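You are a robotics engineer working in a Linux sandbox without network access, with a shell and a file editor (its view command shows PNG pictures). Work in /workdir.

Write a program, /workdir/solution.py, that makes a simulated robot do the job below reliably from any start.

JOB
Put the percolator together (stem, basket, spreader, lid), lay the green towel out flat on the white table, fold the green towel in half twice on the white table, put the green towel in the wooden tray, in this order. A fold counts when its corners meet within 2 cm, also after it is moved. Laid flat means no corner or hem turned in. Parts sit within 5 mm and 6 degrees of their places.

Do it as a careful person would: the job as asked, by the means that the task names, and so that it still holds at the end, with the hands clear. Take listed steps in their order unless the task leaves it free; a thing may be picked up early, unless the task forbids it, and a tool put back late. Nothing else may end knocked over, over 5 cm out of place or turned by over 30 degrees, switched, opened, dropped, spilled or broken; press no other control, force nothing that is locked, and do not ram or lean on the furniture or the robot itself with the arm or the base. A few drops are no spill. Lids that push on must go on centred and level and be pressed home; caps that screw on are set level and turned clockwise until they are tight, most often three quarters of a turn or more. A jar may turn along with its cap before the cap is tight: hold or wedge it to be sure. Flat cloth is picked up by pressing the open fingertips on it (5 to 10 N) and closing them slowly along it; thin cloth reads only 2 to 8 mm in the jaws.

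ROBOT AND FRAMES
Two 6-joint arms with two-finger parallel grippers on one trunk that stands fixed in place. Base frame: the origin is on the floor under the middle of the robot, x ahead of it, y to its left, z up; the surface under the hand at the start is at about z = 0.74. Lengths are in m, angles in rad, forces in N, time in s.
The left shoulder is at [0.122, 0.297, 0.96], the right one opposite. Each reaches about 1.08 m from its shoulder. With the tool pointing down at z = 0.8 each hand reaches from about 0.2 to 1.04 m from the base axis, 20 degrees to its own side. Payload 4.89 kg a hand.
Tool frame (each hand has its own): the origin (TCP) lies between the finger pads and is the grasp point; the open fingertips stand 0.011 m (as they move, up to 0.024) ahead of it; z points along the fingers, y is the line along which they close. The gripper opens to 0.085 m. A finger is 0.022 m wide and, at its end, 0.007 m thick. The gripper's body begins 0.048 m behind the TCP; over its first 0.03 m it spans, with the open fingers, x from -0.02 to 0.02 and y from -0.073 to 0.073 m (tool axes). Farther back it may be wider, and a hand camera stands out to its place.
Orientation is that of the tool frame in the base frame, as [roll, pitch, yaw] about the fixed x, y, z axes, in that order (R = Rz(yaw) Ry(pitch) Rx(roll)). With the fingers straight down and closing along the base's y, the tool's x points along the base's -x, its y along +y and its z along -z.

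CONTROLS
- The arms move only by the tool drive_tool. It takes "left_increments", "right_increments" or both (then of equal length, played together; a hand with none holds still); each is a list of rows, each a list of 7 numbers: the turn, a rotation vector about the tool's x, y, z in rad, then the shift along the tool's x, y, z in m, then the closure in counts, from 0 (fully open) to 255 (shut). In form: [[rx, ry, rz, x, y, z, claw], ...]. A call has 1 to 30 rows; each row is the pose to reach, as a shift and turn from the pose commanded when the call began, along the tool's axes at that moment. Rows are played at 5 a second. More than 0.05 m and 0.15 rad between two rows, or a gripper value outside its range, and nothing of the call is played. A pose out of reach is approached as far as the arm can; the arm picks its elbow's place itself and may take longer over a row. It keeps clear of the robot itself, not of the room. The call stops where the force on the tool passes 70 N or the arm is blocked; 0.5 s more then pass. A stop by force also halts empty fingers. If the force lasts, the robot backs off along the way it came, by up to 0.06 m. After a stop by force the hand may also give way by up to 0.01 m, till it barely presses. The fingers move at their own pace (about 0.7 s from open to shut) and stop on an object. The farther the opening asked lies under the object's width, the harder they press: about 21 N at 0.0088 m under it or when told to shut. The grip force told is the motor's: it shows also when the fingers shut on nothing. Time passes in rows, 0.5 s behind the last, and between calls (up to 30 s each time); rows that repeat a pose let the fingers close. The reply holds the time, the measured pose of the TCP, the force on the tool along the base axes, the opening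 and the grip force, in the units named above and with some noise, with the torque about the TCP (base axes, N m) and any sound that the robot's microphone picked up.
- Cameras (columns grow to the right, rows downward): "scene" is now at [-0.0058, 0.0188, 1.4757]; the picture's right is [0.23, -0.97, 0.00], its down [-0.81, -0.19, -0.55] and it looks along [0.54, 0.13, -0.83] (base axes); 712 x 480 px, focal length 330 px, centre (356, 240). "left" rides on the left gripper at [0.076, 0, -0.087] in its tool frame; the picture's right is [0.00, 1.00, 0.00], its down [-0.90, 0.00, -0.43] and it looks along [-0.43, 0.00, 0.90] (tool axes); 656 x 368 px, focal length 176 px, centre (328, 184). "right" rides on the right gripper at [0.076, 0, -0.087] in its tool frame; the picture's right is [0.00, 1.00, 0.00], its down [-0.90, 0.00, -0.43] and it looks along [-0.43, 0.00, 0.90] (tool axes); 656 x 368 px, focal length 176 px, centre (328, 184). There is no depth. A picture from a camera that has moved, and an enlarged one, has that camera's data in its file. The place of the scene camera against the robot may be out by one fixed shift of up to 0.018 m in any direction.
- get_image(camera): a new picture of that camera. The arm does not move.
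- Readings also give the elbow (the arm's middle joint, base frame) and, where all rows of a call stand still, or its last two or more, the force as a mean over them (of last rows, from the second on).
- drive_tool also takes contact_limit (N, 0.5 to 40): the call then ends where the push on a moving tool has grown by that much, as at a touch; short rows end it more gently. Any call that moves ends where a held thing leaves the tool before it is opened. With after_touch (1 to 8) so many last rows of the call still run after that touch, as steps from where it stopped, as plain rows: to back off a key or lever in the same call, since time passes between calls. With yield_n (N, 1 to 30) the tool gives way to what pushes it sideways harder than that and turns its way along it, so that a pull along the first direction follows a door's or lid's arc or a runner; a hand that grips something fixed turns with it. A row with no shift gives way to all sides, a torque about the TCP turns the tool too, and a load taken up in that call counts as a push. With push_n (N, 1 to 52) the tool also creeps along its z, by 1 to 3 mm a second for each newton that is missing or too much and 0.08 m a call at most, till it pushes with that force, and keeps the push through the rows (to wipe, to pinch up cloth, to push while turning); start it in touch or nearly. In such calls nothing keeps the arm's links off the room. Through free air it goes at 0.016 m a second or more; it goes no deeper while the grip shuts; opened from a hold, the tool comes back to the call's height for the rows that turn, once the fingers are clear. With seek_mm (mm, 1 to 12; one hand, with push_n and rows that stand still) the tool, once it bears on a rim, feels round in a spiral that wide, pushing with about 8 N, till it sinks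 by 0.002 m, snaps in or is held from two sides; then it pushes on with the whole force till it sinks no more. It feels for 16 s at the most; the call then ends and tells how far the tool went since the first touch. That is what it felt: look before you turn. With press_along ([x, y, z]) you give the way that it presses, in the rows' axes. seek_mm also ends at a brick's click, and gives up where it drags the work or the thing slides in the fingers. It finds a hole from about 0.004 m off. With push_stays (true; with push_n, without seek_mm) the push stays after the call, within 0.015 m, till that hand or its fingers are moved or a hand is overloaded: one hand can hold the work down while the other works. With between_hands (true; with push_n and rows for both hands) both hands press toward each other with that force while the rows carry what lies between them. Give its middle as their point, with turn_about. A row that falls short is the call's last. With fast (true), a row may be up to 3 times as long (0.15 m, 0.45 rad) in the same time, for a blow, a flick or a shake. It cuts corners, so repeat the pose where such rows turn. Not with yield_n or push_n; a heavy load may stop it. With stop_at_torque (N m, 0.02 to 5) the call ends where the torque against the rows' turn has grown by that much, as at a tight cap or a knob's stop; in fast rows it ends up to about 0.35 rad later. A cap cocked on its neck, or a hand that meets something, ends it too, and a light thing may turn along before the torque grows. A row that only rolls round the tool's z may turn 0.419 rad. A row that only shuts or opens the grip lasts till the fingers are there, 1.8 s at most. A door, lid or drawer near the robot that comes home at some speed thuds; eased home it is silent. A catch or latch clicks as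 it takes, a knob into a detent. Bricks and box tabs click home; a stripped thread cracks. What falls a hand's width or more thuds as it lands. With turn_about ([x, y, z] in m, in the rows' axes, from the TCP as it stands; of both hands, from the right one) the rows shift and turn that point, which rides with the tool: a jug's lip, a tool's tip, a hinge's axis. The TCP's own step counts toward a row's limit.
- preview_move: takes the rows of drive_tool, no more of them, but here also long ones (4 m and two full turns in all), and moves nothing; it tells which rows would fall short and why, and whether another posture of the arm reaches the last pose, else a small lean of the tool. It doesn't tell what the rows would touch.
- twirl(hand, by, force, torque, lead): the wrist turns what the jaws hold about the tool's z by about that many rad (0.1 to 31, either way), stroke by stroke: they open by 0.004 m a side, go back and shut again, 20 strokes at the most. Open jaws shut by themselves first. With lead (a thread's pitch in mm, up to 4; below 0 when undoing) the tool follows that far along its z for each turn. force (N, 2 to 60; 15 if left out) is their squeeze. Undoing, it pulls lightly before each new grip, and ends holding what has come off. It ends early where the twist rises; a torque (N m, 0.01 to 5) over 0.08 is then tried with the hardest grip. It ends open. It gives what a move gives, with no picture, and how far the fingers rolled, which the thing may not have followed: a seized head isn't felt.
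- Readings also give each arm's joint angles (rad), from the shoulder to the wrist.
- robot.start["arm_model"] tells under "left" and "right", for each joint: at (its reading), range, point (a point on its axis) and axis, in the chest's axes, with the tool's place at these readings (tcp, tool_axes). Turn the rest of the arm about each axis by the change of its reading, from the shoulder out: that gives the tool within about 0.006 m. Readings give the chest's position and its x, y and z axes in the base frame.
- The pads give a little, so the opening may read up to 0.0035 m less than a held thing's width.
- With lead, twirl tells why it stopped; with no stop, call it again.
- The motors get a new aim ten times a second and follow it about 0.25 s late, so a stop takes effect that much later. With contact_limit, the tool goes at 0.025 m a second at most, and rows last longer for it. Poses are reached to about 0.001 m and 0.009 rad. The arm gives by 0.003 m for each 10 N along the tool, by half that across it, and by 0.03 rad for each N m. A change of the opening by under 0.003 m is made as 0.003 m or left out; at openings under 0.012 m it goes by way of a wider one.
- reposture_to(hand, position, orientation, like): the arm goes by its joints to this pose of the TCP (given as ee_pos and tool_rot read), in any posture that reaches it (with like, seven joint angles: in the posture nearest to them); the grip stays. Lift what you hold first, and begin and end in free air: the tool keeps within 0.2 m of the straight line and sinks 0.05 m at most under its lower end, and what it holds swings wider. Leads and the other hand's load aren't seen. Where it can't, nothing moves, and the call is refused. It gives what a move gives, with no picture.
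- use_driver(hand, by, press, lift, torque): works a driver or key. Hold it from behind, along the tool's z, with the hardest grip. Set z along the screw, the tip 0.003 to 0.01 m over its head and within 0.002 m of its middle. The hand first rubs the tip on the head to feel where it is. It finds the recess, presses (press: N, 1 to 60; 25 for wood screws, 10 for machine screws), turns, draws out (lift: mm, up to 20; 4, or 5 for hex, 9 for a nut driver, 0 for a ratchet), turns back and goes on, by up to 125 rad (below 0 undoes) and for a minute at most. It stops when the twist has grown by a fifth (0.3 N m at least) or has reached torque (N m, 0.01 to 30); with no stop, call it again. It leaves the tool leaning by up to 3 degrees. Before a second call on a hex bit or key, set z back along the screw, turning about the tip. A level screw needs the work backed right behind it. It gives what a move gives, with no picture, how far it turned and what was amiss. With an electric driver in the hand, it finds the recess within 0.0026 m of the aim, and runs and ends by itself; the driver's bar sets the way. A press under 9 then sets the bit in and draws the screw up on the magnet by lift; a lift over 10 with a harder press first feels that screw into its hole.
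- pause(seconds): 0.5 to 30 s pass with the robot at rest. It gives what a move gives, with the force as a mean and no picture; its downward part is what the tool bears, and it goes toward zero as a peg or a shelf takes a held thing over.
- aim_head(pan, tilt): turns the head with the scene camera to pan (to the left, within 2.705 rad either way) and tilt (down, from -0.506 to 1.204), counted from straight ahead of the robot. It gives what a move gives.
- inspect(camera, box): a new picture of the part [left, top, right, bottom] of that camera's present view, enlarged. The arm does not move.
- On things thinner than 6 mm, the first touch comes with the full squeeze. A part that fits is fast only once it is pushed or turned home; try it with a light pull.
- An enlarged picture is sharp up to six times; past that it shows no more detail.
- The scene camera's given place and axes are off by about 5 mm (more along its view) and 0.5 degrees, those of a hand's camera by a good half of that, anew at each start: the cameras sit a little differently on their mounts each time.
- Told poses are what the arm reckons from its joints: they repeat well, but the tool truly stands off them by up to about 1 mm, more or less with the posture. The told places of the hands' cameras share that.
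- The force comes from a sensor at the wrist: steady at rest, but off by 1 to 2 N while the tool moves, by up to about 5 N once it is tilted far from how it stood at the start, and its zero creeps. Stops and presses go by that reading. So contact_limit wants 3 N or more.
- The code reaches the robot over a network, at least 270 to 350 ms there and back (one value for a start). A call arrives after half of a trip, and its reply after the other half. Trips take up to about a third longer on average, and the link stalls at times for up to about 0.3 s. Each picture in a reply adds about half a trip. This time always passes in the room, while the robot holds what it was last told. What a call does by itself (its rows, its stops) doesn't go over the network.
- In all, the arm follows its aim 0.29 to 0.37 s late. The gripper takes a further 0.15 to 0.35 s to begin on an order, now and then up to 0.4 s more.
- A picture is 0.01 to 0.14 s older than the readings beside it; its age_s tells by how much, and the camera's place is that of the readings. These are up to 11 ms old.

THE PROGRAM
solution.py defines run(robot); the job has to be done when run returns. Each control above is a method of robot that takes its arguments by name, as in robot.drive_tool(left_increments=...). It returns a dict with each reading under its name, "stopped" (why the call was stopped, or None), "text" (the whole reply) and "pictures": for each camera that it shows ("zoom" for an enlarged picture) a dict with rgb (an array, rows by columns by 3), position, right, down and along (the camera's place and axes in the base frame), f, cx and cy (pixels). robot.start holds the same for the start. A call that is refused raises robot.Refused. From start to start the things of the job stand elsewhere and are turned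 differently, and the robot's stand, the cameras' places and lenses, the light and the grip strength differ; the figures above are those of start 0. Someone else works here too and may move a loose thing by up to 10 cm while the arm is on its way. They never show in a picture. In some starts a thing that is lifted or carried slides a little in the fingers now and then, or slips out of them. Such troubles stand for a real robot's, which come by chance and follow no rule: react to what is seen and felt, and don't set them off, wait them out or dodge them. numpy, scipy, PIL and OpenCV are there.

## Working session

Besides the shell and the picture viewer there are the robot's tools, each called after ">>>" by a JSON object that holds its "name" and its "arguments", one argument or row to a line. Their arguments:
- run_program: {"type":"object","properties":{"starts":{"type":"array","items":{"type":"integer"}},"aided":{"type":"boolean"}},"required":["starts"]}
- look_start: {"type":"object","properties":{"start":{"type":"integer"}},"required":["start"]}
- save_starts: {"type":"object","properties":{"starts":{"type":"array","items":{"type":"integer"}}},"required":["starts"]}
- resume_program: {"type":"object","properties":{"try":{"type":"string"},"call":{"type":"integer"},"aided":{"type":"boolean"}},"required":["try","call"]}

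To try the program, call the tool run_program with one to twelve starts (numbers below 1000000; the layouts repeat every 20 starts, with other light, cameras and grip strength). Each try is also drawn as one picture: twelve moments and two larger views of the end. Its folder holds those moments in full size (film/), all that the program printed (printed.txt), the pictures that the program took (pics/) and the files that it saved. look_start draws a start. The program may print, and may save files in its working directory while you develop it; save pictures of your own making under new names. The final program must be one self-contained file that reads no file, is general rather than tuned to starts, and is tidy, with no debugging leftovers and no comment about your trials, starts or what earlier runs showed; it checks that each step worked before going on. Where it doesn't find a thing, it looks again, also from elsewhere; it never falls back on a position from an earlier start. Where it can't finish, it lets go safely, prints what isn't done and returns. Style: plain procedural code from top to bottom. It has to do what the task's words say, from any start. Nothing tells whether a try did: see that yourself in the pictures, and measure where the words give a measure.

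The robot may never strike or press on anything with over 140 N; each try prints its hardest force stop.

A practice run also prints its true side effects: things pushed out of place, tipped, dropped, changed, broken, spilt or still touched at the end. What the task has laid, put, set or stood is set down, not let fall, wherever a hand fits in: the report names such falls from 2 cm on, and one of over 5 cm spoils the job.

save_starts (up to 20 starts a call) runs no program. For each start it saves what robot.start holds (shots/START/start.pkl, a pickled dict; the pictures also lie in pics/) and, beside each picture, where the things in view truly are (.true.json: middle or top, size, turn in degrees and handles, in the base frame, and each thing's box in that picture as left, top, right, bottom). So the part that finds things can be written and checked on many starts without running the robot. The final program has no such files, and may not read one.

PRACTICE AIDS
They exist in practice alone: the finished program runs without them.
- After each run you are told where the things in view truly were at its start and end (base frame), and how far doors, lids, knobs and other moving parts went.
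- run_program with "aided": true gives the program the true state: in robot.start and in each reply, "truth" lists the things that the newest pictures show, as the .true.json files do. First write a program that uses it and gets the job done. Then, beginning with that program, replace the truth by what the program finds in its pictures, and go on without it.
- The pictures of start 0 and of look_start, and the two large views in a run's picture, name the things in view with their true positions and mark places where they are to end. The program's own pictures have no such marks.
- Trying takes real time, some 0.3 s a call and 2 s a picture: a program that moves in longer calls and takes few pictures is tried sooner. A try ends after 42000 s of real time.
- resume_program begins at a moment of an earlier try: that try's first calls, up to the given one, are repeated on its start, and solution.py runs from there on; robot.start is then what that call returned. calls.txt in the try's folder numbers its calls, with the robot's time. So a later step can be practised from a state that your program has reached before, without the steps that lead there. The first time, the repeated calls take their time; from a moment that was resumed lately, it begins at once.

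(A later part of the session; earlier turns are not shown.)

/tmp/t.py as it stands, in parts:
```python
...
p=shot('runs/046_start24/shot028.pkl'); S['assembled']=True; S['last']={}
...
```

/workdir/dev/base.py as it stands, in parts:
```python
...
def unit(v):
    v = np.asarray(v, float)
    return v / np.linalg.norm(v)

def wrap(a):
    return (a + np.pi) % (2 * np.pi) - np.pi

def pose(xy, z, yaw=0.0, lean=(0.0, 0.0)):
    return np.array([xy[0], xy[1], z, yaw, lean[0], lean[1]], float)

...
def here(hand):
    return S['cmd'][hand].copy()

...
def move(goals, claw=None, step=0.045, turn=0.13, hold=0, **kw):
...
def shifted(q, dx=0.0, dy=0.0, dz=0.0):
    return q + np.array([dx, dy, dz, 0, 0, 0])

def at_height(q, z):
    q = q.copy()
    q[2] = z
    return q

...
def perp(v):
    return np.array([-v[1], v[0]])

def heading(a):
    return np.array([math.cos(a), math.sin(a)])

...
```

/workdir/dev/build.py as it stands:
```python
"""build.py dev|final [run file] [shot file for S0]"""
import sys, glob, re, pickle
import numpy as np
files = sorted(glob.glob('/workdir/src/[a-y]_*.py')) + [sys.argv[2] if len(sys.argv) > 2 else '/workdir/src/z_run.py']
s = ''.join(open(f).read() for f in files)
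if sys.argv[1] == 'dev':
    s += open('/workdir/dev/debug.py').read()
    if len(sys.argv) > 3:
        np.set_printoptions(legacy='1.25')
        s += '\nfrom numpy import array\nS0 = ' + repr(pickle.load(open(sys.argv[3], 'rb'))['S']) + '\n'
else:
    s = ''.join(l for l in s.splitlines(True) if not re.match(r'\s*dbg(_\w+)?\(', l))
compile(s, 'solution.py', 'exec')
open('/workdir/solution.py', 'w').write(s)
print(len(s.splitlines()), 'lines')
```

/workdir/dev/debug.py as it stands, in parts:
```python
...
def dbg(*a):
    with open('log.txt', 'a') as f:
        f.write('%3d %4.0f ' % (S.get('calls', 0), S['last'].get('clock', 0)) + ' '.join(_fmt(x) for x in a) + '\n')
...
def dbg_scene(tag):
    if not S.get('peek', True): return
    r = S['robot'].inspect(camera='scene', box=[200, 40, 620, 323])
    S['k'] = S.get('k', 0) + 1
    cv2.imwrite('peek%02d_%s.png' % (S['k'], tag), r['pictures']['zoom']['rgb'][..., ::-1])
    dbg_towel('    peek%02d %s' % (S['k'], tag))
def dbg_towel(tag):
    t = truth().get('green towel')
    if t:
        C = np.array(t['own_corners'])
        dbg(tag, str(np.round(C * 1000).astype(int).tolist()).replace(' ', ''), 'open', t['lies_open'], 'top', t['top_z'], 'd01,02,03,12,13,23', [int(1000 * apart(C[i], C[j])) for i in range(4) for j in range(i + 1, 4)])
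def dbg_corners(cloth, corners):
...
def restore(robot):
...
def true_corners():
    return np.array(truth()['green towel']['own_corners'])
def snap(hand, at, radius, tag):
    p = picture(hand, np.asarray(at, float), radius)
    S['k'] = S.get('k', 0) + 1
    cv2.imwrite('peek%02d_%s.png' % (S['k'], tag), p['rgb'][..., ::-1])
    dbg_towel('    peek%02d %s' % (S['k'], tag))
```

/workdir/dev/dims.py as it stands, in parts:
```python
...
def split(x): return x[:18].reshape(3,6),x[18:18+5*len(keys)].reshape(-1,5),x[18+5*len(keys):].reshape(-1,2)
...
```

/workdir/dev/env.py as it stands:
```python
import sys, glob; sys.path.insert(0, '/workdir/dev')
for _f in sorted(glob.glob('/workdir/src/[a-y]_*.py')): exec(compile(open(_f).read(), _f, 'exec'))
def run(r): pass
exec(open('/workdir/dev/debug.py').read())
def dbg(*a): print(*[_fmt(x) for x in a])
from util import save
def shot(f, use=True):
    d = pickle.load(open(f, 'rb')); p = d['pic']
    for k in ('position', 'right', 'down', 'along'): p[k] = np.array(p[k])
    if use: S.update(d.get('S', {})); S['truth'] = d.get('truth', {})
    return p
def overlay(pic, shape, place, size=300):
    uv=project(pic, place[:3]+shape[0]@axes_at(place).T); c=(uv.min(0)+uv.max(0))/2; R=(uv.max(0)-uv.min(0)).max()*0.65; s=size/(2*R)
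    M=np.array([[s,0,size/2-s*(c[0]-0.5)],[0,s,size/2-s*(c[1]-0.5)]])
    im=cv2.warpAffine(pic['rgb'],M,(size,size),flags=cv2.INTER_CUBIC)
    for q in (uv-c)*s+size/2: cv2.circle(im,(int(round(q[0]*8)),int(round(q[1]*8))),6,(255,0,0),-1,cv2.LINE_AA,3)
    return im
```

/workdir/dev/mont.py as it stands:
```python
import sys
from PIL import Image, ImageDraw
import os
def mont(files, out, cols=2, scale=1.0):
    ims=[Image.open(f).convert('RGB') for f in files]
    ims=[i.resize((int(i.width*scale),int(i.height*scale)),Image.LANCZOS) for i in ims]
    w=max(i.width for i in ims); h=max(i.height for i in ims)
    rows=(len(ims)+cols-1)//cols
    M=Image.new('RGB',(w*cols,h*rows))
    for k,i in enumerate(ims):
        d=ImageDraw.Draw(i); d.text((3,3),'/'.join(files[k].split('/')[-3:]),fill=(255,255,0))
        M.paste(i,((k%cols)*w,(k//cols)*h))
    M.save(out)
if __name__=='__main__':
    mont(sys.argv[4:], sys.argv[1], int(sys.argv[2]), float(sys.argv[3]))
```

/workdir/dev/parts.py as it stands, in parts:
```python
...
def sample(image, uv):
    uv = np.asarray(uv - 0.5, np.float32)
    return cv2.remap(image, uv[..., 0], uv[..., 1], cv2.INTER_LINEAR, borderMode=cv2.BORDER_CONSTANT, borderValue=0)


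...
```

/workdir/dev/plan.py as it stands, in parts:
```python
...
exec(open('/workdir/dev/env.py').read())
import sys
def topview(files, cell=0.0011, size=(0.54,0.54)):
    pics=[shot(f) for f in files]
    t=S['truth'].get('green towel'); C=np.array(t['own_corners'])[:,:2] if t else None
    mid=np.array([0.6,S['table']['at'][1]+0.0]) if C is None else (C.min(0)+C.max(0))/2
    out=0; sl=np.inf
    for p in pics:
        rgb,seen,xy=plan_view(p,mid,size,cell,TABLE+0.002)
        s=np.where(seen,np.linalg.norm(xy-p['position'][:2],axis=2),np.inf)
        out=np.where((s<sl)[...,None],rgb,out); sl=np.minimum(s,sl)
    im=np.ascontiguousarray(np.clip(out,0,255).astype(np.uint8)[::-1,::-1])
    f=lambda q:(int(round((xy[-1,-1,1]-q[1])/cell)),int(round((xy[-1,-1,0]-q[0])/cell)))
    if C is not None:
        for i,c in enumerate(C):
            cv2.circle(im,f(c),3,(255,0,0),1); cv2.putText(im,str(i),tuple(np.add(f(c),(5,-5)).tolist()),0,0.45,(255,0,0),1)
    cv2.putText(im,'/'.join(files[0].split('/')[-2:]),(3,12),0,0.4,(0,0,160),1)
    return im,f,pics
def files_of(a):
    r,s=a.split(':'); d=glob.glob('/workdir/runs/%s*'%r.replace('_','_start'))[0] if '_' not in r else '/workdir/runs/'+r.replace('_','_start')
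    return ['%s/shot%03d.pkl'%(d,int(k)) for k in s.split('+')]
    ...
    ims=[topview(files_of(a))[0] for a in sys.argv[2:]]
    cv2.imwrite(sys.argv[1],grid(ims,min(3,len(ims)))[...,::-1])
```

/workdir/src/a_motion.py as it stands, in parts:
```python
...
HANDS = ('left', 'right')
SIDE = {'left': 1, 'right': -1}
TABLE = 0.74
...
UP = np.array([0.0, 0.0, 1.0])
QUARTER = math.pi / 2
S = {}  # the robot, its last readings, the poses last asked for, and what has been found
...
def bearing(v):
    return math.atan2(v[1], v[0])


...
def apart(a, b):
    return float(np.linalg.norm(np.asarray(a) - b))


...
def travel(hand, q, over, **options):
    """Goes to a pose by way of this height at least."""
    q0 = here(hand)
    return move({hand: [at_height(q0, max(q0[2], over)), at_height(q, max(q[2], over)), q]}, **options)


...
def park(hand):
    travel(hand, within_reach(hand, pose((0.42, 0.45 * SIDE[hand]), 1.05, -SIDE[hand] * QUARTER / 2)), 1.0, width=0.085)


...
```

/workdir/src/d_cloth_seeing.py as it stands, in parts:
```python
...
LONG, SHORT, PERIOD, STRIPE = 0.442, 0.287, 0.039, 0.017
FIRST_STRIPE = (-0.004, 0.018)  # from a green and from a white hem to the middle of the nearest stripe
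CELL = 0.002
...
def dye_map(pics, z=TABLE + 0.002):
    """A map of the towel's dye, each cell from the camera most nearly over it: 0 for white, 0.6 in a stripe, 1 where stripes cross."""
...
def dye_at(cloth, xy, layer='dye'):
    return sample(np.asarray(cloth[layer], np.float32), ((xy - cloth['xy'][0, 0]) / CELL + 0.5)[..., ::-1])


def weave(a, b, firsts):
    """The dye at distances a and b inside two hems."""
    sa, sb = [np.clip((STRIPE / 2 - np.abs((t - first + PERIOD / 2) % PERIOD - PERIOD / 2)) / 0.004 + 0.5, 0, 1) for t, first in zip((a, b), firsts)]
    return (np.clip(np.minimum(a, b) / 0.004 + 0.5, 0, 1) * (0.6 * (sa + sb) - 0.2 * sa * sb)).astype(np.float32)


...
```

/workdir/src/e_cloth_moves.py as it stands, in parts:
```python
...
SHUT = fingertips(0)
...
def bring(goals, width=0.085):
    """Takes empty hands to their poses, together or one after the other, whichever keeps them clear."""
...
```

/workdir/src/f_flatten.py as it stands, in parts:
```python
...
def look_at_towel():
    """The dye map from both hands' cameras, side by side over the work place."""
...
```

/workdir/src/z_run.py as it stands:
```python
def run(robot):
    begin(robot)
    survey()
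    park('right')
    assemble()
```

View /tmp/m.png

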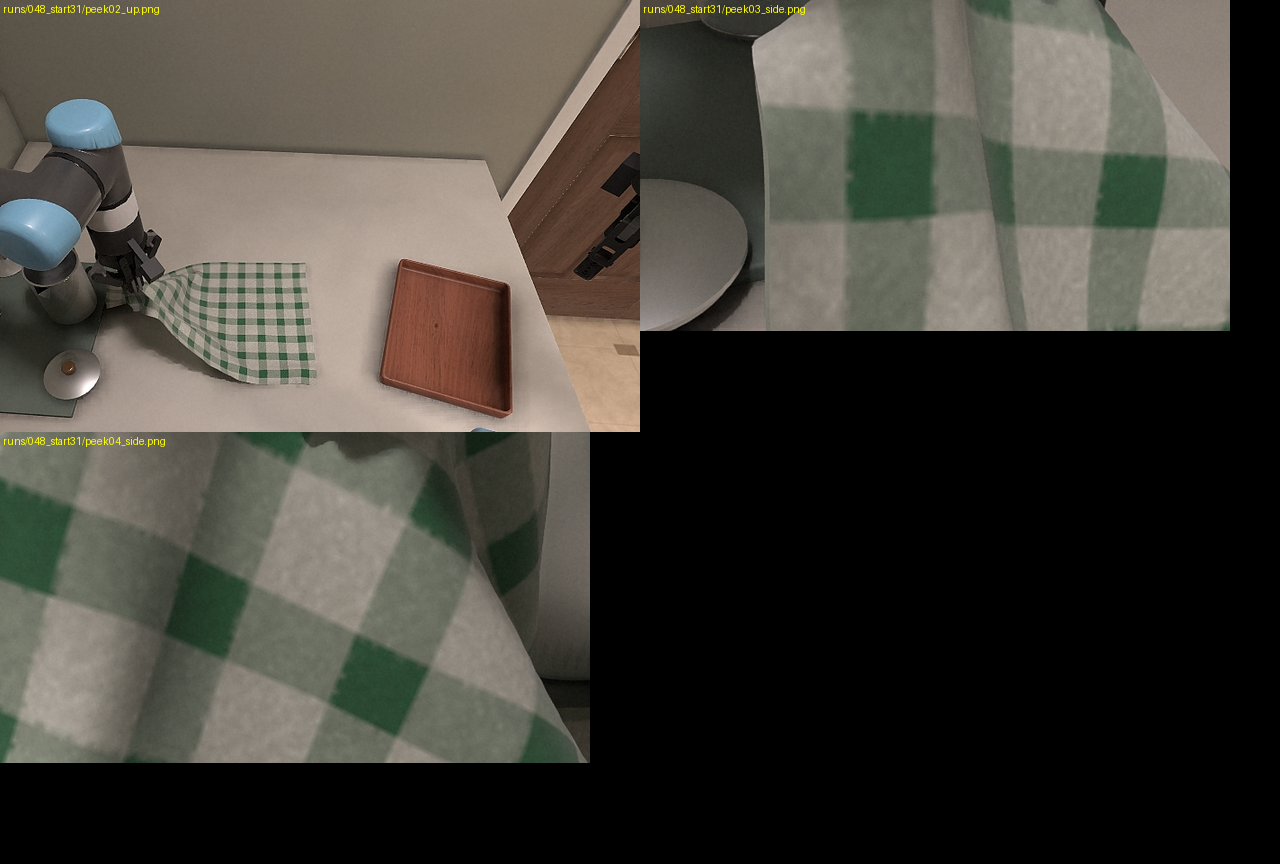

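```bash
cd /workdir && cat > dev/r2.py <<'E'


def rub(h, points, yaw, force, step=0.004):
    travel(h, pose(points[0], TABLE + SHUT + 0.005, yaw), 0.8, width=0.0, step=0.03)
    move({h: here(h)}, hold=5, push_n=force)
    move({h: [pose(p, here(h)[2], yaw) for p in points[1:]]}, step=step, hold=1, push_n=force)
    dbg('rubbed', S['last'][h + '_force'], here(h))
    dbg_scene('rubbed')
    move({h: shifted(here(h), 0.05 * UP)})


def see(h, c, yaw, tag):
    travel(h, pose(c + 0.03 * heading(yaw), 0.83, yaw), 0.82, width=0.085, hold=3)
    snap(h, [*c, TABLE], 0.05, tag)


def run(robot):
    restore(robot)
    dbg_scene('start')
    C = true_corners()[:, :2]
    c = C[3]; u, v = unit(C[0] - C[1]), unit(C[2] - C[1]); out = unit(u + v)
    h = 'left'
    park('right')
    yaw = wrap(bearing(out) + QUARTER)
    if abs(yaw) > 2: yaw = wrap(yaw + np.pi)
    bring({h: pose(c, 0.85, yaw)})
    see(h, c, yaw, 'see')
    rub(h, [c + 0.008 * out, c - 0.02 * out], yaw, 4)
    see(h, c, yaw, 'see')
    c = true_corners()[3, :2]
    rub(h, [c + 0.008 * out, c + 0.04 * out], yaw, 4)
    see(h, c, yaw, 'see')
    c = true_corners()[3, :2]
    rub(h, [c + 0.0 * out, c - 0.03 * out], yaw, 15)
    see(h, c, yaw, 'see')
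E
python3 dev/build.py dev dev/r2.py runs/047_start31/shot027.pkl
```

```text
1297 lines
```

>>> {"name": "resume_program", "arguments": {
  "try": "runs/047_start31",
  "call": 101,
  "aided": true
}}

```text
start 31: the program ran to its end; ended at 293 s after 29 calls; force stops 1, the hardest at 90 N; side effects: none; picture: runs/049_start31/film.png
truly, at the start (base frame, m): pump stem middle [0.588, 0.564, 0.811], turned 146.0 degrees; coffee basket middle [0.442, 0.565, 0.769], turned -5.0 degrees; spreader disc middle [0.322, 0.584, 0.755], turned 170.0 degrees; percolator lid middle [0.329, 0.338, 0.767], turned 93.0 degrees; green towel middle [0.491, 0.155, 0.757], its own corners [[0.467, 0.282, 0.741], [0.403, 0.184, 0.741], [0.571, 0.094, 0.741], [0.537, 0.273, 0.741]], 31% lying open; white table top [0.625, 0.045, 0.74], turned -90.0 degrees; linen tray top [0.472, -0.373, 0.745], turned -104.0 degrees; percolator pot middle [0.495, 0.385, 0.814], turned -90.0 degrees; draining board middle [0.425, 0.445, 0.744], turned -90.0 degrees
truly, at the end (base frame, m): pump stem middle [0.588, 0.564, 0.811], turned 146.0 degrees; coffee basket middle [0.442, 0.565, 0.769], turned -5.0 degrees; spreader disc middle [0.322, 0.584, 0.755], turned 170.0 degrees; percolator lid middle [0.329, 0.338, 0.767], turned 93.0 degrees; green towel middle [0.515, 0.06, 0.741], its own corners [[0.65, 0.294, 0.743], [0.671, -0.162, 0.743], [0.381, -0.176, 0.741], [0.38, 0.262, 0.741]], 100% lying open; white table top [0.625, 0.045, 0.74], turned -90.0 degrees; linen tray top [0.472, -0.373, 0.745], turned -104.0 degrees; percolator pot middle [0.495, 0.385, 0.814], turned -90.0 degrees; draining board middle [0.425, 0.445, 0.744], turned -90.0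 degrees; wooden tray middle [0.472, -0.373, 0.754], turned -104.0 degrees
```

```bash
cd /workdir && cut -c1-250 runs/049_start31/log.txt | sed 's/ d01,02,03,12,13,23//'; python3 dev/mont.py /tmp/m.png 2 0.8 runs/049_start31/peek*see.png
```

```text
  4  241     peek01 start [[662,277,743],[678,-180,743],[390,-186,741],[393,246,741]] open 0.990 top 0.751 (457 536 270 288 512 432)
  8  253     peek02 see [[662,277,743],[678,-180,743],[390,-186,741],[393,246,741]] open 0.990 top 0.751 (457 536 270 288 512 432)
 11  262 rubbed (-0.500 0.900 4.700) [0.4077 0.2321 0.7658 0.8133 0.     0.    ]
 12  262     peek03 rubbed [[662,277,743],[678,-180,743],[390,-186,741],[414,227,740]] open 0.970 top 0.763 (457 536 253 288 485 413)
 15  266     peek04 see [[662,277,743],[678,-180,743],[390,-186,741],[393,246,741]] open 0.990 top 0.752 (457 536 270 288 512 432)
 18  275 rubbed (1.100 -1.400 5.300) [0.365  0.2733 0.7659 0.8133 0.     0.    ]
 19  275     peek05 rubbed [[650,293,743],[671,-162,743],[381,-176,741],[372,267,740]] open 1.000 top 0.749 (455 540 279 290 522 443)
 22  280     peek06 see [[650,294,743],[671,-162,743],[381,-176,741],[373,266,741]] open 1.000 top 0.749 (456 541 278 290 521 442)
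 24  285   stopped: stopped in row 5 (left hand): the force on the tool passed its limit at 90 N (the readings are from after the 
 25  288 rubbed (2.400 -0.100 2.100) [0.3948 0.2454 0.7666 0.8133 0.     0.    ]
 26  288     peek07 rubbed [[650,294,743],[671,-162,743],[381,-176,741],[396,245,740]] open 0.980 top 0.760 (456 541 258 290 491 421)
 29  292     peek08 see [[650,294,743],[671,-162,743],[381,-176,741],[380,262,741]] open 1.000 top 0.751 (456 541 271 290 514 438)
 29  292 real time 87
```

View /tmp/m.png

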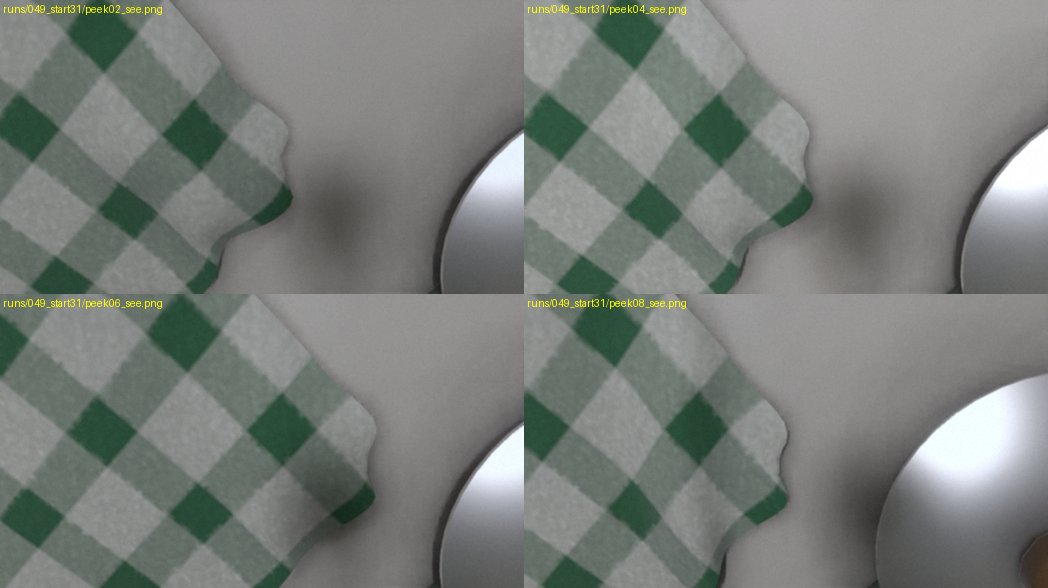

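```bash
cd /workdir && sed -i "s/cell=0.0011, size=(0.54,0.54)/cell=float(os.environ.get('CELL',0.0011)), size=(0.54,0.54)/; s/^import sys$/import sys, os/" dev/plan.py && sed -i "s/grid(ims,min(3,len(ims)))/grid(ims,min(int(os.environ.get('COLS',3)),len(ims)))/" dev/plan.py && CELL=0.0013 COLS=4 python3 dev/plan.py /tmp/m.png 047_21:20 047_21:21 047_23:20 047_23:21 047_24:20 047_24:21 047_27:20 047_27:21 047_28:20 047_28:21 047_31:20 047_31:21
```

```text
(no output)
```

View /tmp/m.png

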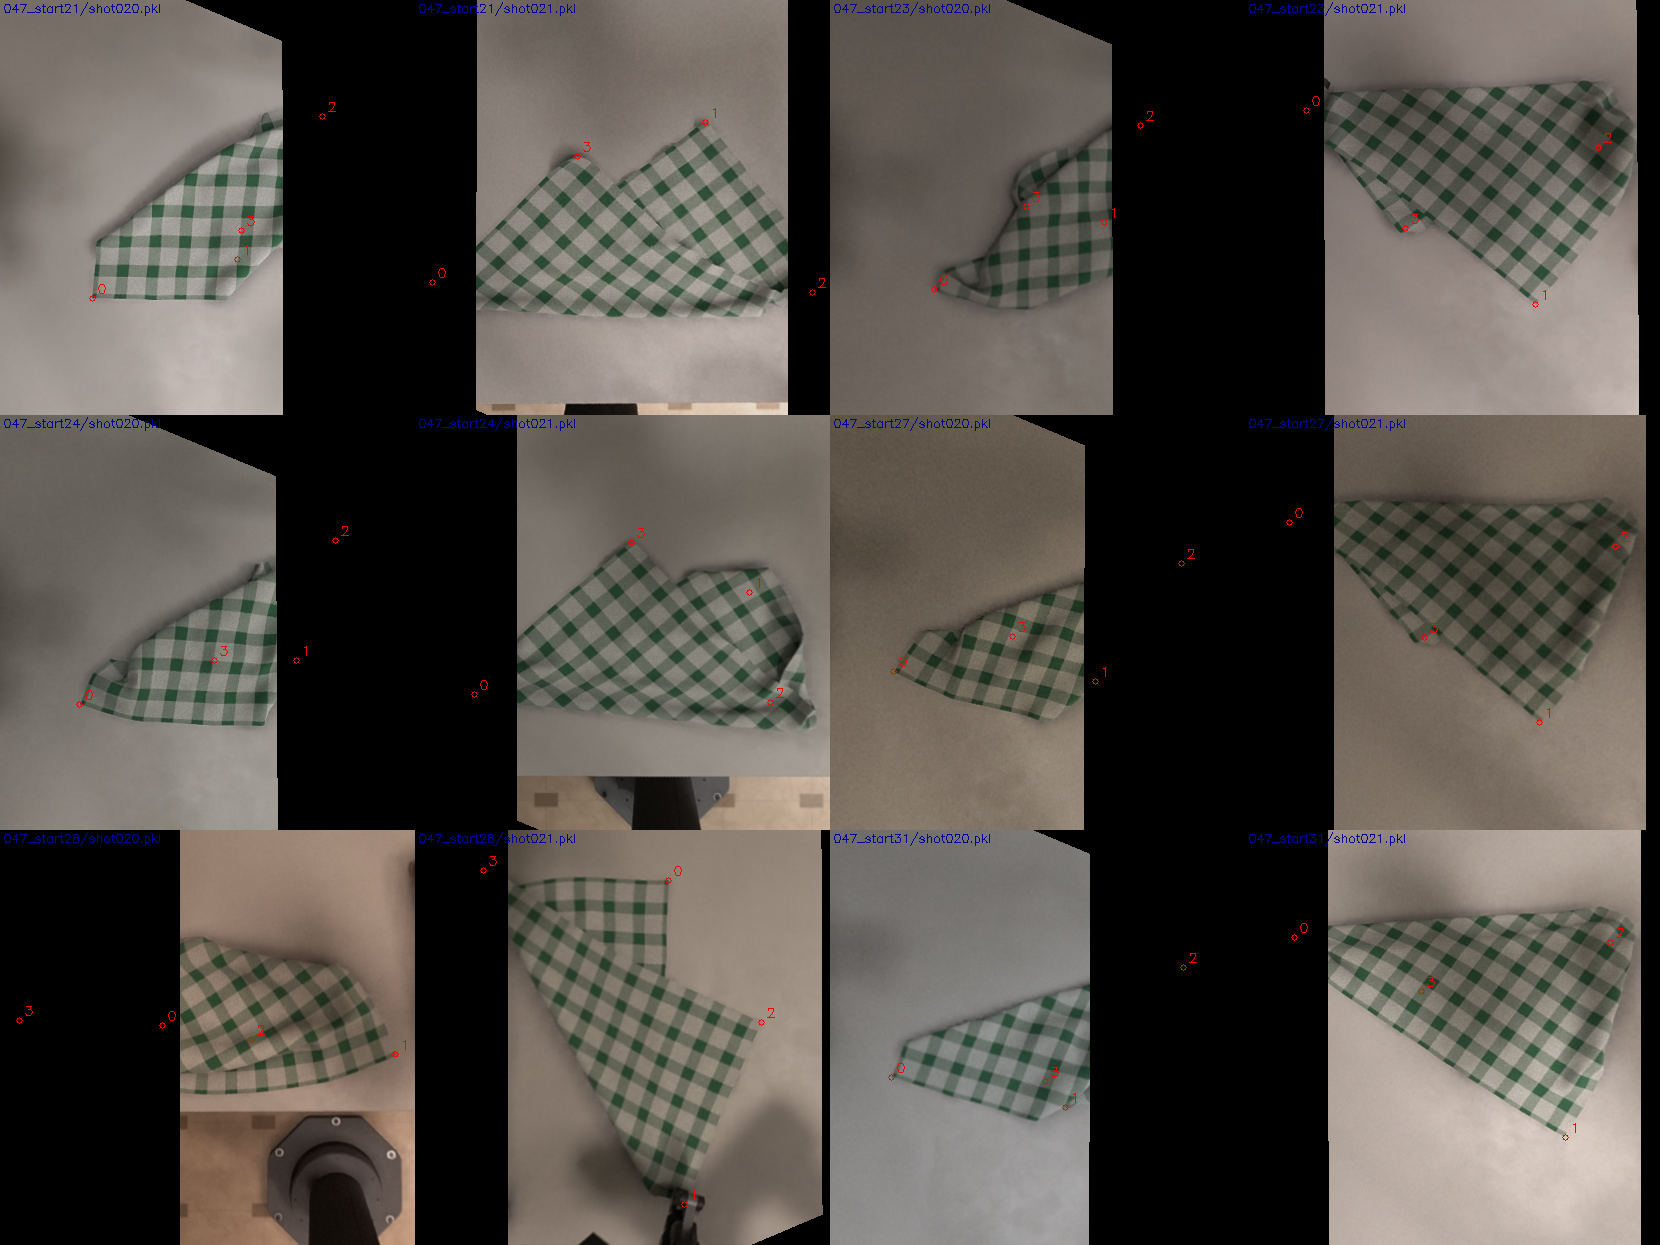

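```bash
cd /workdir && cat > dev/r2.py <<'E'


def slide(paths, yaws, force=4, step=0.012):
    """paths: hand -> list of (xy, dyaw)"""
    bring({h: pose(p[0][0], TABLE + 0.07, yaws[h]) for h, p in paths.items()}, width=0.0)
    move({h: at_height(here(h), TABLE + SHUT + 0.004) for h in paths}, step=0.02)
    move({h: here(h) for h in paths}, hold=4, push_n=force)
    ok = move({h: [pose(xy, here(h)[2], yaws[h] + d) for xy, d in p[1:]] for h, p in paths.items()}, step=step, turn=0.08, hold=1, push_n=force)
    dbg('slid', ok, *[(S['last'][h + '_force'], here(h)) for h in paths])
    move({h: shifted(here(h), 0.06 * UP) for h in paths})
    dbg_scene('slid')


def see(h, c, yaw, tag):
    bring({h: pose(c + 0.03 * heading(yaw), 0.85, yaw)})
    snap(h, [*c, TABLE], 0.06, tag)


def run(robot):
    restore(robot)
    dbg_scene('start')
    edge = S['table']['at'][0] - 0.41
    d = np.array([edge - 0.04 - 0.383, 0])
    P = {'left': np.array([0.47, 0.17]), 'right': np.array([0.47, -0.1])}
    yaws = {h: 0.0 for h in HANDS}
    slide({h: [(p, 0), (p + d, 0)] for h, p in P.items()}, yaws)
    see('left', np.array([0.28, 0.2]), 0, 'over')
    snap('left', [0.2, 0.24, TABLE], 0.06, 'over')
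    P = {'left': np.array([0.63, 0.2]) + d, 'right': np.array([0.64, -0.11]) + d}
    slide({h: [(p, 0), (p - d, 0)] for h, p in P.items()}, yaws)
    see('left', true_corners()[3, :2], 0.8, 'see')
    dbg_scene('x')
    C = true_corners()[:, :2]; m = C.mean(0)
    slide({h: [(m + 0.15 * heading(SIDE[h] * QUARTER - a), -a) for a in np.linspace(0, QUARTER, 10)] for h in HANDS}, {h: 0.8 for h in HANDS})
    look_at_towel()
    dbg_towel('end')
E
python3 dev/build.py dev dev/r2.py runs/047_start31/shot027.pkl
```

```text
1298 lines
```

>>> {"name": "resume_program", "arguments": {
  "try": "runs/047_start31",
  "call": 101,
  "aided": true
}}

```text
start 31: the program ran to its end; ended at 309 s after 38 calls; force stops 0; side effects: none; picture: runs/050_start31/film.png
truly, at the start (base frame, m): pump stem middle [0.588, 0.564, 0.811], turned 146.0 degrees; coffee basket middle [0.442, 0.565, 0.769], turned -5.0 degrees; spreader disc middle [0.322, 0.584, 0.755], turned 170.0 degrees; percolator lid middle [0.329, 0.338, 0.767], turned 93.0 degrees; green towel middle [0.491, 0.155, 0.757], its own corners [[0.467, 0.282, 0.741], [0.403, 0.184, 0.741], [0.571, 0.094, 0.741], [0.537, 0.273, 0.741]], 31% lying open; white table top [0.625, 0.045, 0.74], turned -90.0 degrees; linen tray top [0.472, -0.373, 0.745], turned -104.0 degrees; percolator pot middle [0.495, 0.385, 0.814], turned -90.0 degrees; draining board middle [0.425, 0.445, 0.744], turned -90.0 degrees
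truly, at the end (base frame, m): pump stem middle [0.588, 0.564, 0.811], turned 146.0 degrees; coffee basket middle [0.442, 0.565, 0.769], turned -5.0 degrees; spreader disc middle [0.322, 0.584, 0.755], turned 170.0 degrees; percolator lid middle [0.329, 0.338, 0.767], turned 93.0 degrees; green towel middle [0.529, 0.043, 0.741], its own corners [[0.763, -0.091, 0.743], [0.31, -0.113, 0.743], [0.293, 0.177, 0.741], [0.743, 0.196, 0.741]], 98% lying open; white table top [0.625, 0.045, 0.74], turned -90.0 degrees; linen tray top [0.472, -0.373, 0.745], turned -104.0 degrees; percolator pot middle [0.495, 0.385, 0.814], turned -90.0 degrees; wooden tray middle [0.472, -0.373, 0.754], turned -104.0 degrees; draining board middle [0.425, 0.445, 0.744], turned -90.0 degrees
```

```bash
cd /workdir && cut -c1-220 runs/050_start31/log.txt | sed 's/ d01,02,03,12,13,23//'; ls runs/050_start31 | tr '\n' ' '; CELL=0.0013 python3 dev/plan.py /tmp/a.png 050_31:4+5; python3 dev/mont.py /tmp/m.png 3 0.75 runs/050_start31/peek0[2346]*.png /tmp/a.png
```

```text
  4  241     peek01 start [[662,277,743],[678,-180,743],[390,-186,741],[393,246,741]] open 0.990 top 0.751 (457 536 270 288 512 432)
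  8  255 slid True ((2.500 -0.300 5.800) [0.2647 0.1698 0.7654 0.     0.     0.    ]) ((1.800 -0.300 3.400) [ 0.2647 -0.1013  0.7652  0.      0.      0.    ])
 10  257     peek02 slid [[462,274,743],[475,-180,743],[207,-186,711],[218,253,706]] open 0.910 top 0.746 (454 526 247 269 504 439)
 13  261     peek03 over [[462,274,743],[475,-180,743],[207,-186,711],[218,253,706]] open 0.910 top 0.746 (454 526 247 269 504 439)
 14  261     peek04 over [[462,274,743],[475,-180,743],[207,-186,711],[218,253,706]] open 0.910 top 0.746 (454 526 247 269 504 439)
 19  274 slid True ((-0.800 -0.100 4.300) [0.63   0.1999 0.7658 0.     0.     0.    ]) ((-0.600 0.000 4.100) [ 0.639  -0.109   0.7651  0.      0.      0.    ])
 21  276     peek05 slid [[668,273,743],[679,-179,743],[384,-188,741],[375,262,741]] open 1.000 top 0.748 (452 541 293 295 535 450)
 26  284     peek06 see [[668,273,743],[679,-179,743],[384,-188,741],[375,262,741]] open 1.000 top 0.748 (452 541 293 295 535 450)
 27  284     peek07 x [[668,273,743],[679,-179,743],[384,-188,741],[375,262,741]] open 1.000 top 0.748 (452 541 293 295 535 450)
 32  300 slid True ((-0.300 1.400 3.900) [ 0.6773  0.043   0.7659 -0.7708  0.      0.    ]) ((1.300 -1.700 4.000) [ 0.3752  0.0412  0.765  -0.7708  0.      0.    ])
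 34  301     peek08 slid [[763,-91,743],[310,-113,743],[293,177,741],[743,196,741]] open 0.980 top 0.750 (453 541 287 290 531 450)
 38  308 end [[763,-91,743],[310,-113,743],[293,177,741],[743,196,741]] open 0.980 top 0.750 (453 541 287 290 531 450)
 38  308 real time 114
calls.txt film film.png log.txt peek01_start.png peek02_slid.png peek03_over.png peek04_over.png peek05_slid.png peek06_see.png peek07_x.png peek08_slid.png pics printed.txt shot001.pkl shot002.pkl shot003.pkl shot004.pkl shot005.pkl solution.py 
```

View /tmp/m.png

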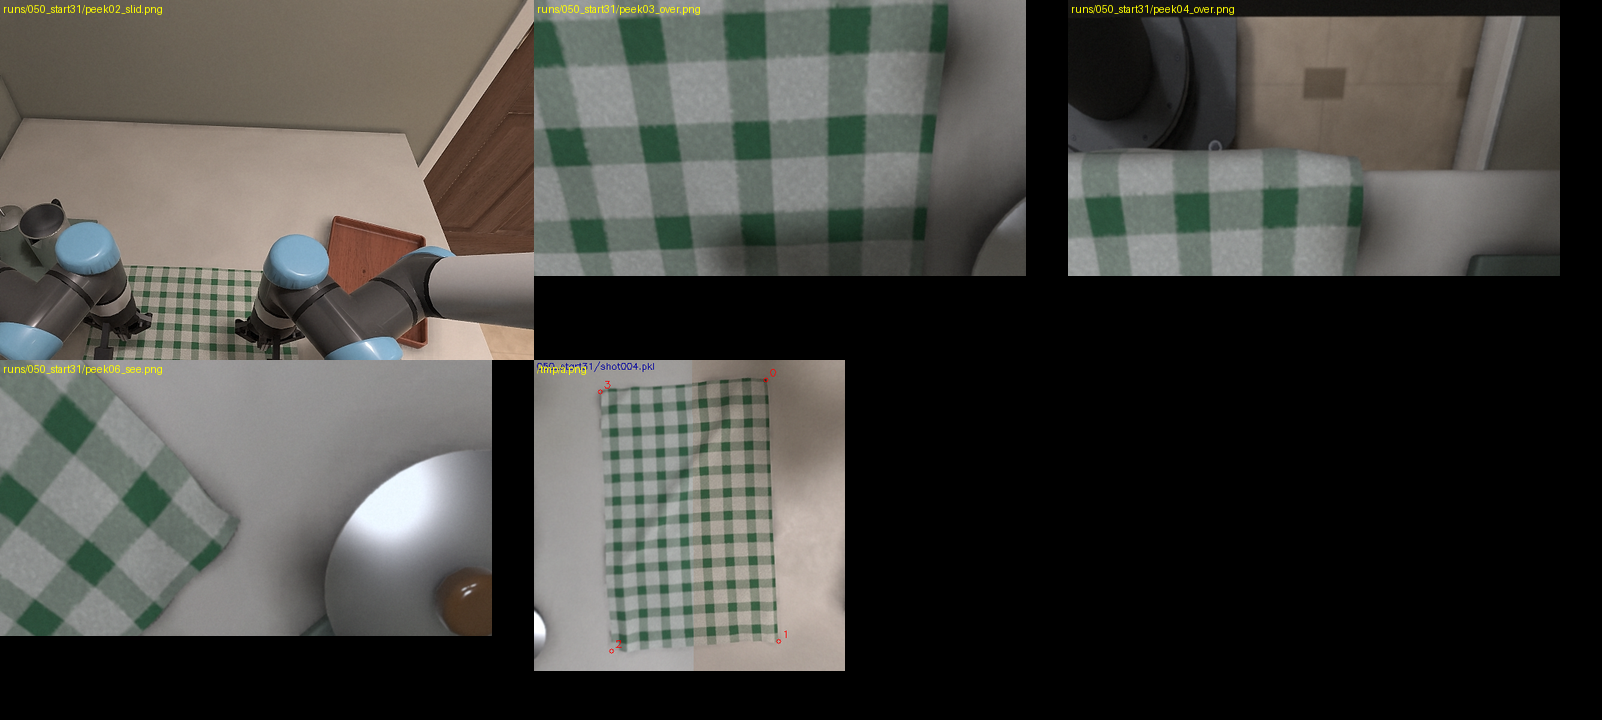

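```bash
cd /workdir && cat >> src/d_cloth_seeing.py <<'E'


def soft(image, width):
    return cv2.GaussianBlur(np.asarray(image, np.float32), (0, 0), width / CELL)


def fit_sheet(cloth):
    """Lays the whole towel's weave onto the map. Gives its rectangle, how well the weave fits, its corners
    (counter-clockwise, a long hem first), and how far each corner and the hem after it fail to lie open: over 1 is a flaw."""
    a, b = np.meshgrid(*[np.arange(-0.02, size + 0.021, CELL) for size in (LONG, SHORT)], indexing='ij')
    within = np.clip(np.minimum(LONG - a, SHORT - b) / 0.004 + 0.5, 0, 1).astype(np.float32)
    middle, _, rough = cv2.minAreaRect(cloth['points'].astype(np.float32))
    wide = np.dstack(np.meshgrid(*[np.arange(-0.08, size + 0.081, CELL) - size / 2 for size in (LONG, SHORT)], indexing='ij'))
    models, best = [within * weave(a, b, (i, j)) for i in FIRST_STRIPE for j in FIRST_STRIPE], (-1,)
    for turn in np.radians(rough + np.add.outer([0, 90], np.arange(-12, 13, 2))).ravel():
        U = np.array([heading(turn), perp(heading(turn))])
        grid = middle + 1.01 * wide @ U
        for model in models:
            _, score, _, (col, row) = cv2.minMaxLoc(cv2.matchTemplate(dye_at(cloth, grid), model, cv2.TM_CCOEFF_NORMED))
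            best = max(best, (score, model, U, grid[row:row + a.shape[0], col:col + a.shape[1]]), key=lambda t: t[0])
    _, model, U, place = best
    slopes = np.gradient(soft(model, 0.004), CELL)
    for width in np.geomspace(0.07, 0.018, 16):
        gap = soft(model - dye_at(cloth, place), 0.004)
        place = place + np.dstack([soft(g * gap, width) / (soft(g * g, width) + 60) for g in slopes]) @ U
    dye = dye_at(cloth, place)
    found = np.minimum(cv2.dilate(dye, np.ones((3, 3))), model)
    ends = np.array([[0, 0], [LONG, 0], [LONG, SHORT], [0, SHORT]])
    rim = ends[:, None] + np.linspace(0, 1, 21)[:-1, None] * (np.roll(ends, -1, 0) - ends)[:, None]
    cells = ((rim + 0.02) / CELL + 0.5)[..., ::-1]
    bare = [sample(1 - (soft(found, width) + 0.005) / (soft(model, width) + 0.005), cells) for width in (0.006, 0.011)]
    rim_at = sample(place.astype(np.float32), cells)
    S['dbg'] = dict(dye=dye, model=model, bare=bare, rim_at=rim_at, place=place)
    return {'at': rim_at.mean((0, 1)), 'turn': bearing((place[-11] - place[10]).mean(0)), 'size': np.array([LONG, SHORT]), 'corners': rim_at[:, 0],
            'fit': 1 - ((dye - model) ** 2).sum() / (model ** 2).sum()}
E
cat > dev/test_sheet.py <<'E'
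exec(open('/workdir/dev/plan.py').read().split("if __name__")[0])
ims=[]
for a in sys.argv[2:]:
    im,f,pics=topview(files_of(a),0.0015)
    t0=time.time(); cloth=dye_map(pics); sh=fit_sheet(cloth); D=S['dbg']
    C=np.array(S['truth']['green towel']['own_corners'])
    d=np.linalg.norm(sh['corners'][:,None]-C[None,:,:2],axis=2)
    R=D['rim_at']; sides=[apart(R[i,0],R[(i+1)%4,0]) for i in range(4)]
    print(a,'spread %.2f fit %.2f'%(cloth['spread'],sh['fit']),' '.join('c%d:%2d z%2d b%.2f h%.2f |'%(d[i].argmin(),1000*d[i].min(),1000*C[d[i].argmin(),2]-740,D['bare'][0][i,0],D['bare'][1][i,1:].max()) for i in range(4)),np.round(1000*np.array(sides)),'%.1fs'%(time.time()-t0))
    for i in range(4):
        for j in range(20): cv2.circle(im,f(R[i,j]),2,(255,255,0) if D['bare'][j>0][i,j]>0.3 else (0,0,255),-1)
    ims.append(im)
cv2.imwrite(sys.argv[1],grid(ims,min(5,len(ims)))[...,::-1])
E
python3 dev/test_sheet.py /tmp/m.png 047_21:26+27 047_21:30+31 $(for s in 23 24 27 28 31; do echo 047_$s:22+23 047_$s:26+27 047_$s:30+31; done) 050_31:4+5
```

```text
047_21:26+27 spread 0.95 fit 0.90 c1:19 z 1 b0.95 h0.83 | c0:28 z 2 b0.00 h0.77 | c3:30 z 1 b0.84 h0.32 | c2: 6 z 1 b0.05 h0.44 | [417. 272. 418. 269.] 0.4s
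047_21:30+31 spread 0.98 fit 0.92 c3:20 z 1 b0.78 h0.09 | c2: 8 z 1 b0.09 h0.46 | c1:19 z 1 b0.75 h0.67 | c0: 1 z 3 b0.01 h0.28 | [435. 261. 430. 280.] 0.4s
047_23:22+23 spread 0.79 fit 0.86 c1:26 z 7 b0.07 h0.28 | c0:12 z 1 b0.72 h0.98 | c3:47 z 1 b0.96 h0.98 | c2: 7 z 5 b0.58 h0.26 | [414. 240. 402. 231.] 0.4s
047_23:26+27 spread 1.01 fit 0.93 c1: 3 z 3 b0.07 h0.08 | c0: 3 z11 b0.06 h0.24 | c3:16 z 1 b0.61 h0.12 | c2: 6 z 5 b0.08 h0.12 | [449. 271. 435. 282.] 0.4s
047_23:30+31 spread 1.00 fit 0.93 c1:22 z 1 b0.94 h0.73 | c0: 3 z 5 b0.05 h0.10 | c3:16 z 1 b0.57 h0.03 | c2: 5 z 4 b0.01 h0.38 | [435. 274. 448. 265.] 0.4s
047_24:22+23 spread 0.90 fit 0.89 c3:33 z 5 b0.10 h0.33 | c2: 4 z 1 b0.60 h0.40 | c1: 4 z 3 b0.39 h0.91 | c0:34 z 1 b0.72 h0.59 | [414. 285. 400. 257.] 0.4s
047_24:26+27 spread 1.02 fit 0.94 c1: 6 z 2 b0.11 h0.28 | c0: 1 z 3 b0.01 h0.03 | c3: 2 z 1 b0.04 h0.16 | c2: 7 z 1 b0.10 h0.25 | [440. 289. 443. 283.] 0.4s
047_24:30+31 spread 1.02 fit 0.94 c1: 3 z 3 b0.01 h0.04 | c0: 1 z 1 b0.01 h0.07 | c3:14 z 1 b0.49 h0.04 | c2: 2 z 1 b0.01 h0.05 | [439. 286. 448. 293.] 0.4s
047_27:22+23 spread 0.98 fit 0.94 c2: 1 z10 b0.02 h0.02 | c3: 8 z13 b0.24 h0.04 | c0: 4 z 1 b0.07 h0.08 | c1: 3 z 1 b0.01 h0.06 | [447. 283. 426. 280.] 0.4s
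047_27:26+27 spread 0.96 fit 0.92 c2:15 z 1 b0.30 h0.05 | c3:16 z12 b0.02 h0.12 | c0: 4 z 1 b0.19 h0.06 | c1:13 z 1 b0.02 h0.44 | [439. 275. 433. 282.] 0.4s
047_27:30+31 spread 0.99 fit 0.93 c2: 3 z 5 b0.01 h0.04 | c3:17 z 8 b0.52 h0.84 | c0:28 z 1 b0.96 h0.19 | c1: 4 z 1 b0.01 h0.02 | [454. 267. 431. 289.] 0.4s
047_28:22+23 spread 0.91 fit 0.90 c3:10 z 1 b0.04 h0.19 | c2:38 z 5 b0.94 h0.87 | c1:45 z 8 b0.96 h0.34 | c0: 4 z 4 b0.24 h0.17 | [424. 263. 417. 281.] 0.4s
047_28:26+27 spread 0.96 fit 0.92 c3: 5 z 1 b0.14 h0.05 | c2: 6 z 1 b0.64 h0.42 | c1: 2 z13 b0.37 h0.08 | c0:16 z 2 b0.13 h0.15 | [434. 280. 433. 273.] 0.4s
047_28:30+31 spread 1.01 fit 0.92 c3: 7 z 4 b0.03 h0.12 | c2: 9 z 1 b0.10 h0.52 | c1:10 z 1 b0.76 h0.69 | c0: 2 z 2 b0.04 h0.07 | [440. 274. 435. 288.] 0.4s
047_31:22+23 spread 0.83 fit 0.91 c1:29 z 3 b0.05 h0.22 | c0:47 z 4 b0.39 h0.56 | c3:15 z 1 b0.96 h0.40 | c2: 8 z 1 b0.54 h0.21 | [437. 252. 432. 233.] 0.4s
047_31:26+27 spread 1.01 fit 0.94 c1: 4 z 3 b0.00 h0.09 | c0: 1 z 3 b0.08 h0.28 | c3:12 z 1 b0.52 h0.11 | c2: 8 z 1 b0.06 h0.07 | [452. 277. 436. 284.] 0.4s
047_31:30+31 spread 1.01 fit 0.94 c3:15 z 1 b0.48 h0.06 | c2: 8 z 1 b0.08 h0.28 | c1:10 z 1 b0.06 h0.29 | c0: 1 z 3 b0.01 h0.20 | [446. 277. 440. 284.] 0.4s
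050_31:4+5 spread 1.01 fit 0.95 c1: 3 z 3 b0.01 h0.03 | c0: 2 z 3 b0.01 h0.05 | c3: 6 z 1 b0.04 h0.02 | c2: 7 z 1 b0.07 h0.02 | [452. 284. 450. 283.] 0.4s
```

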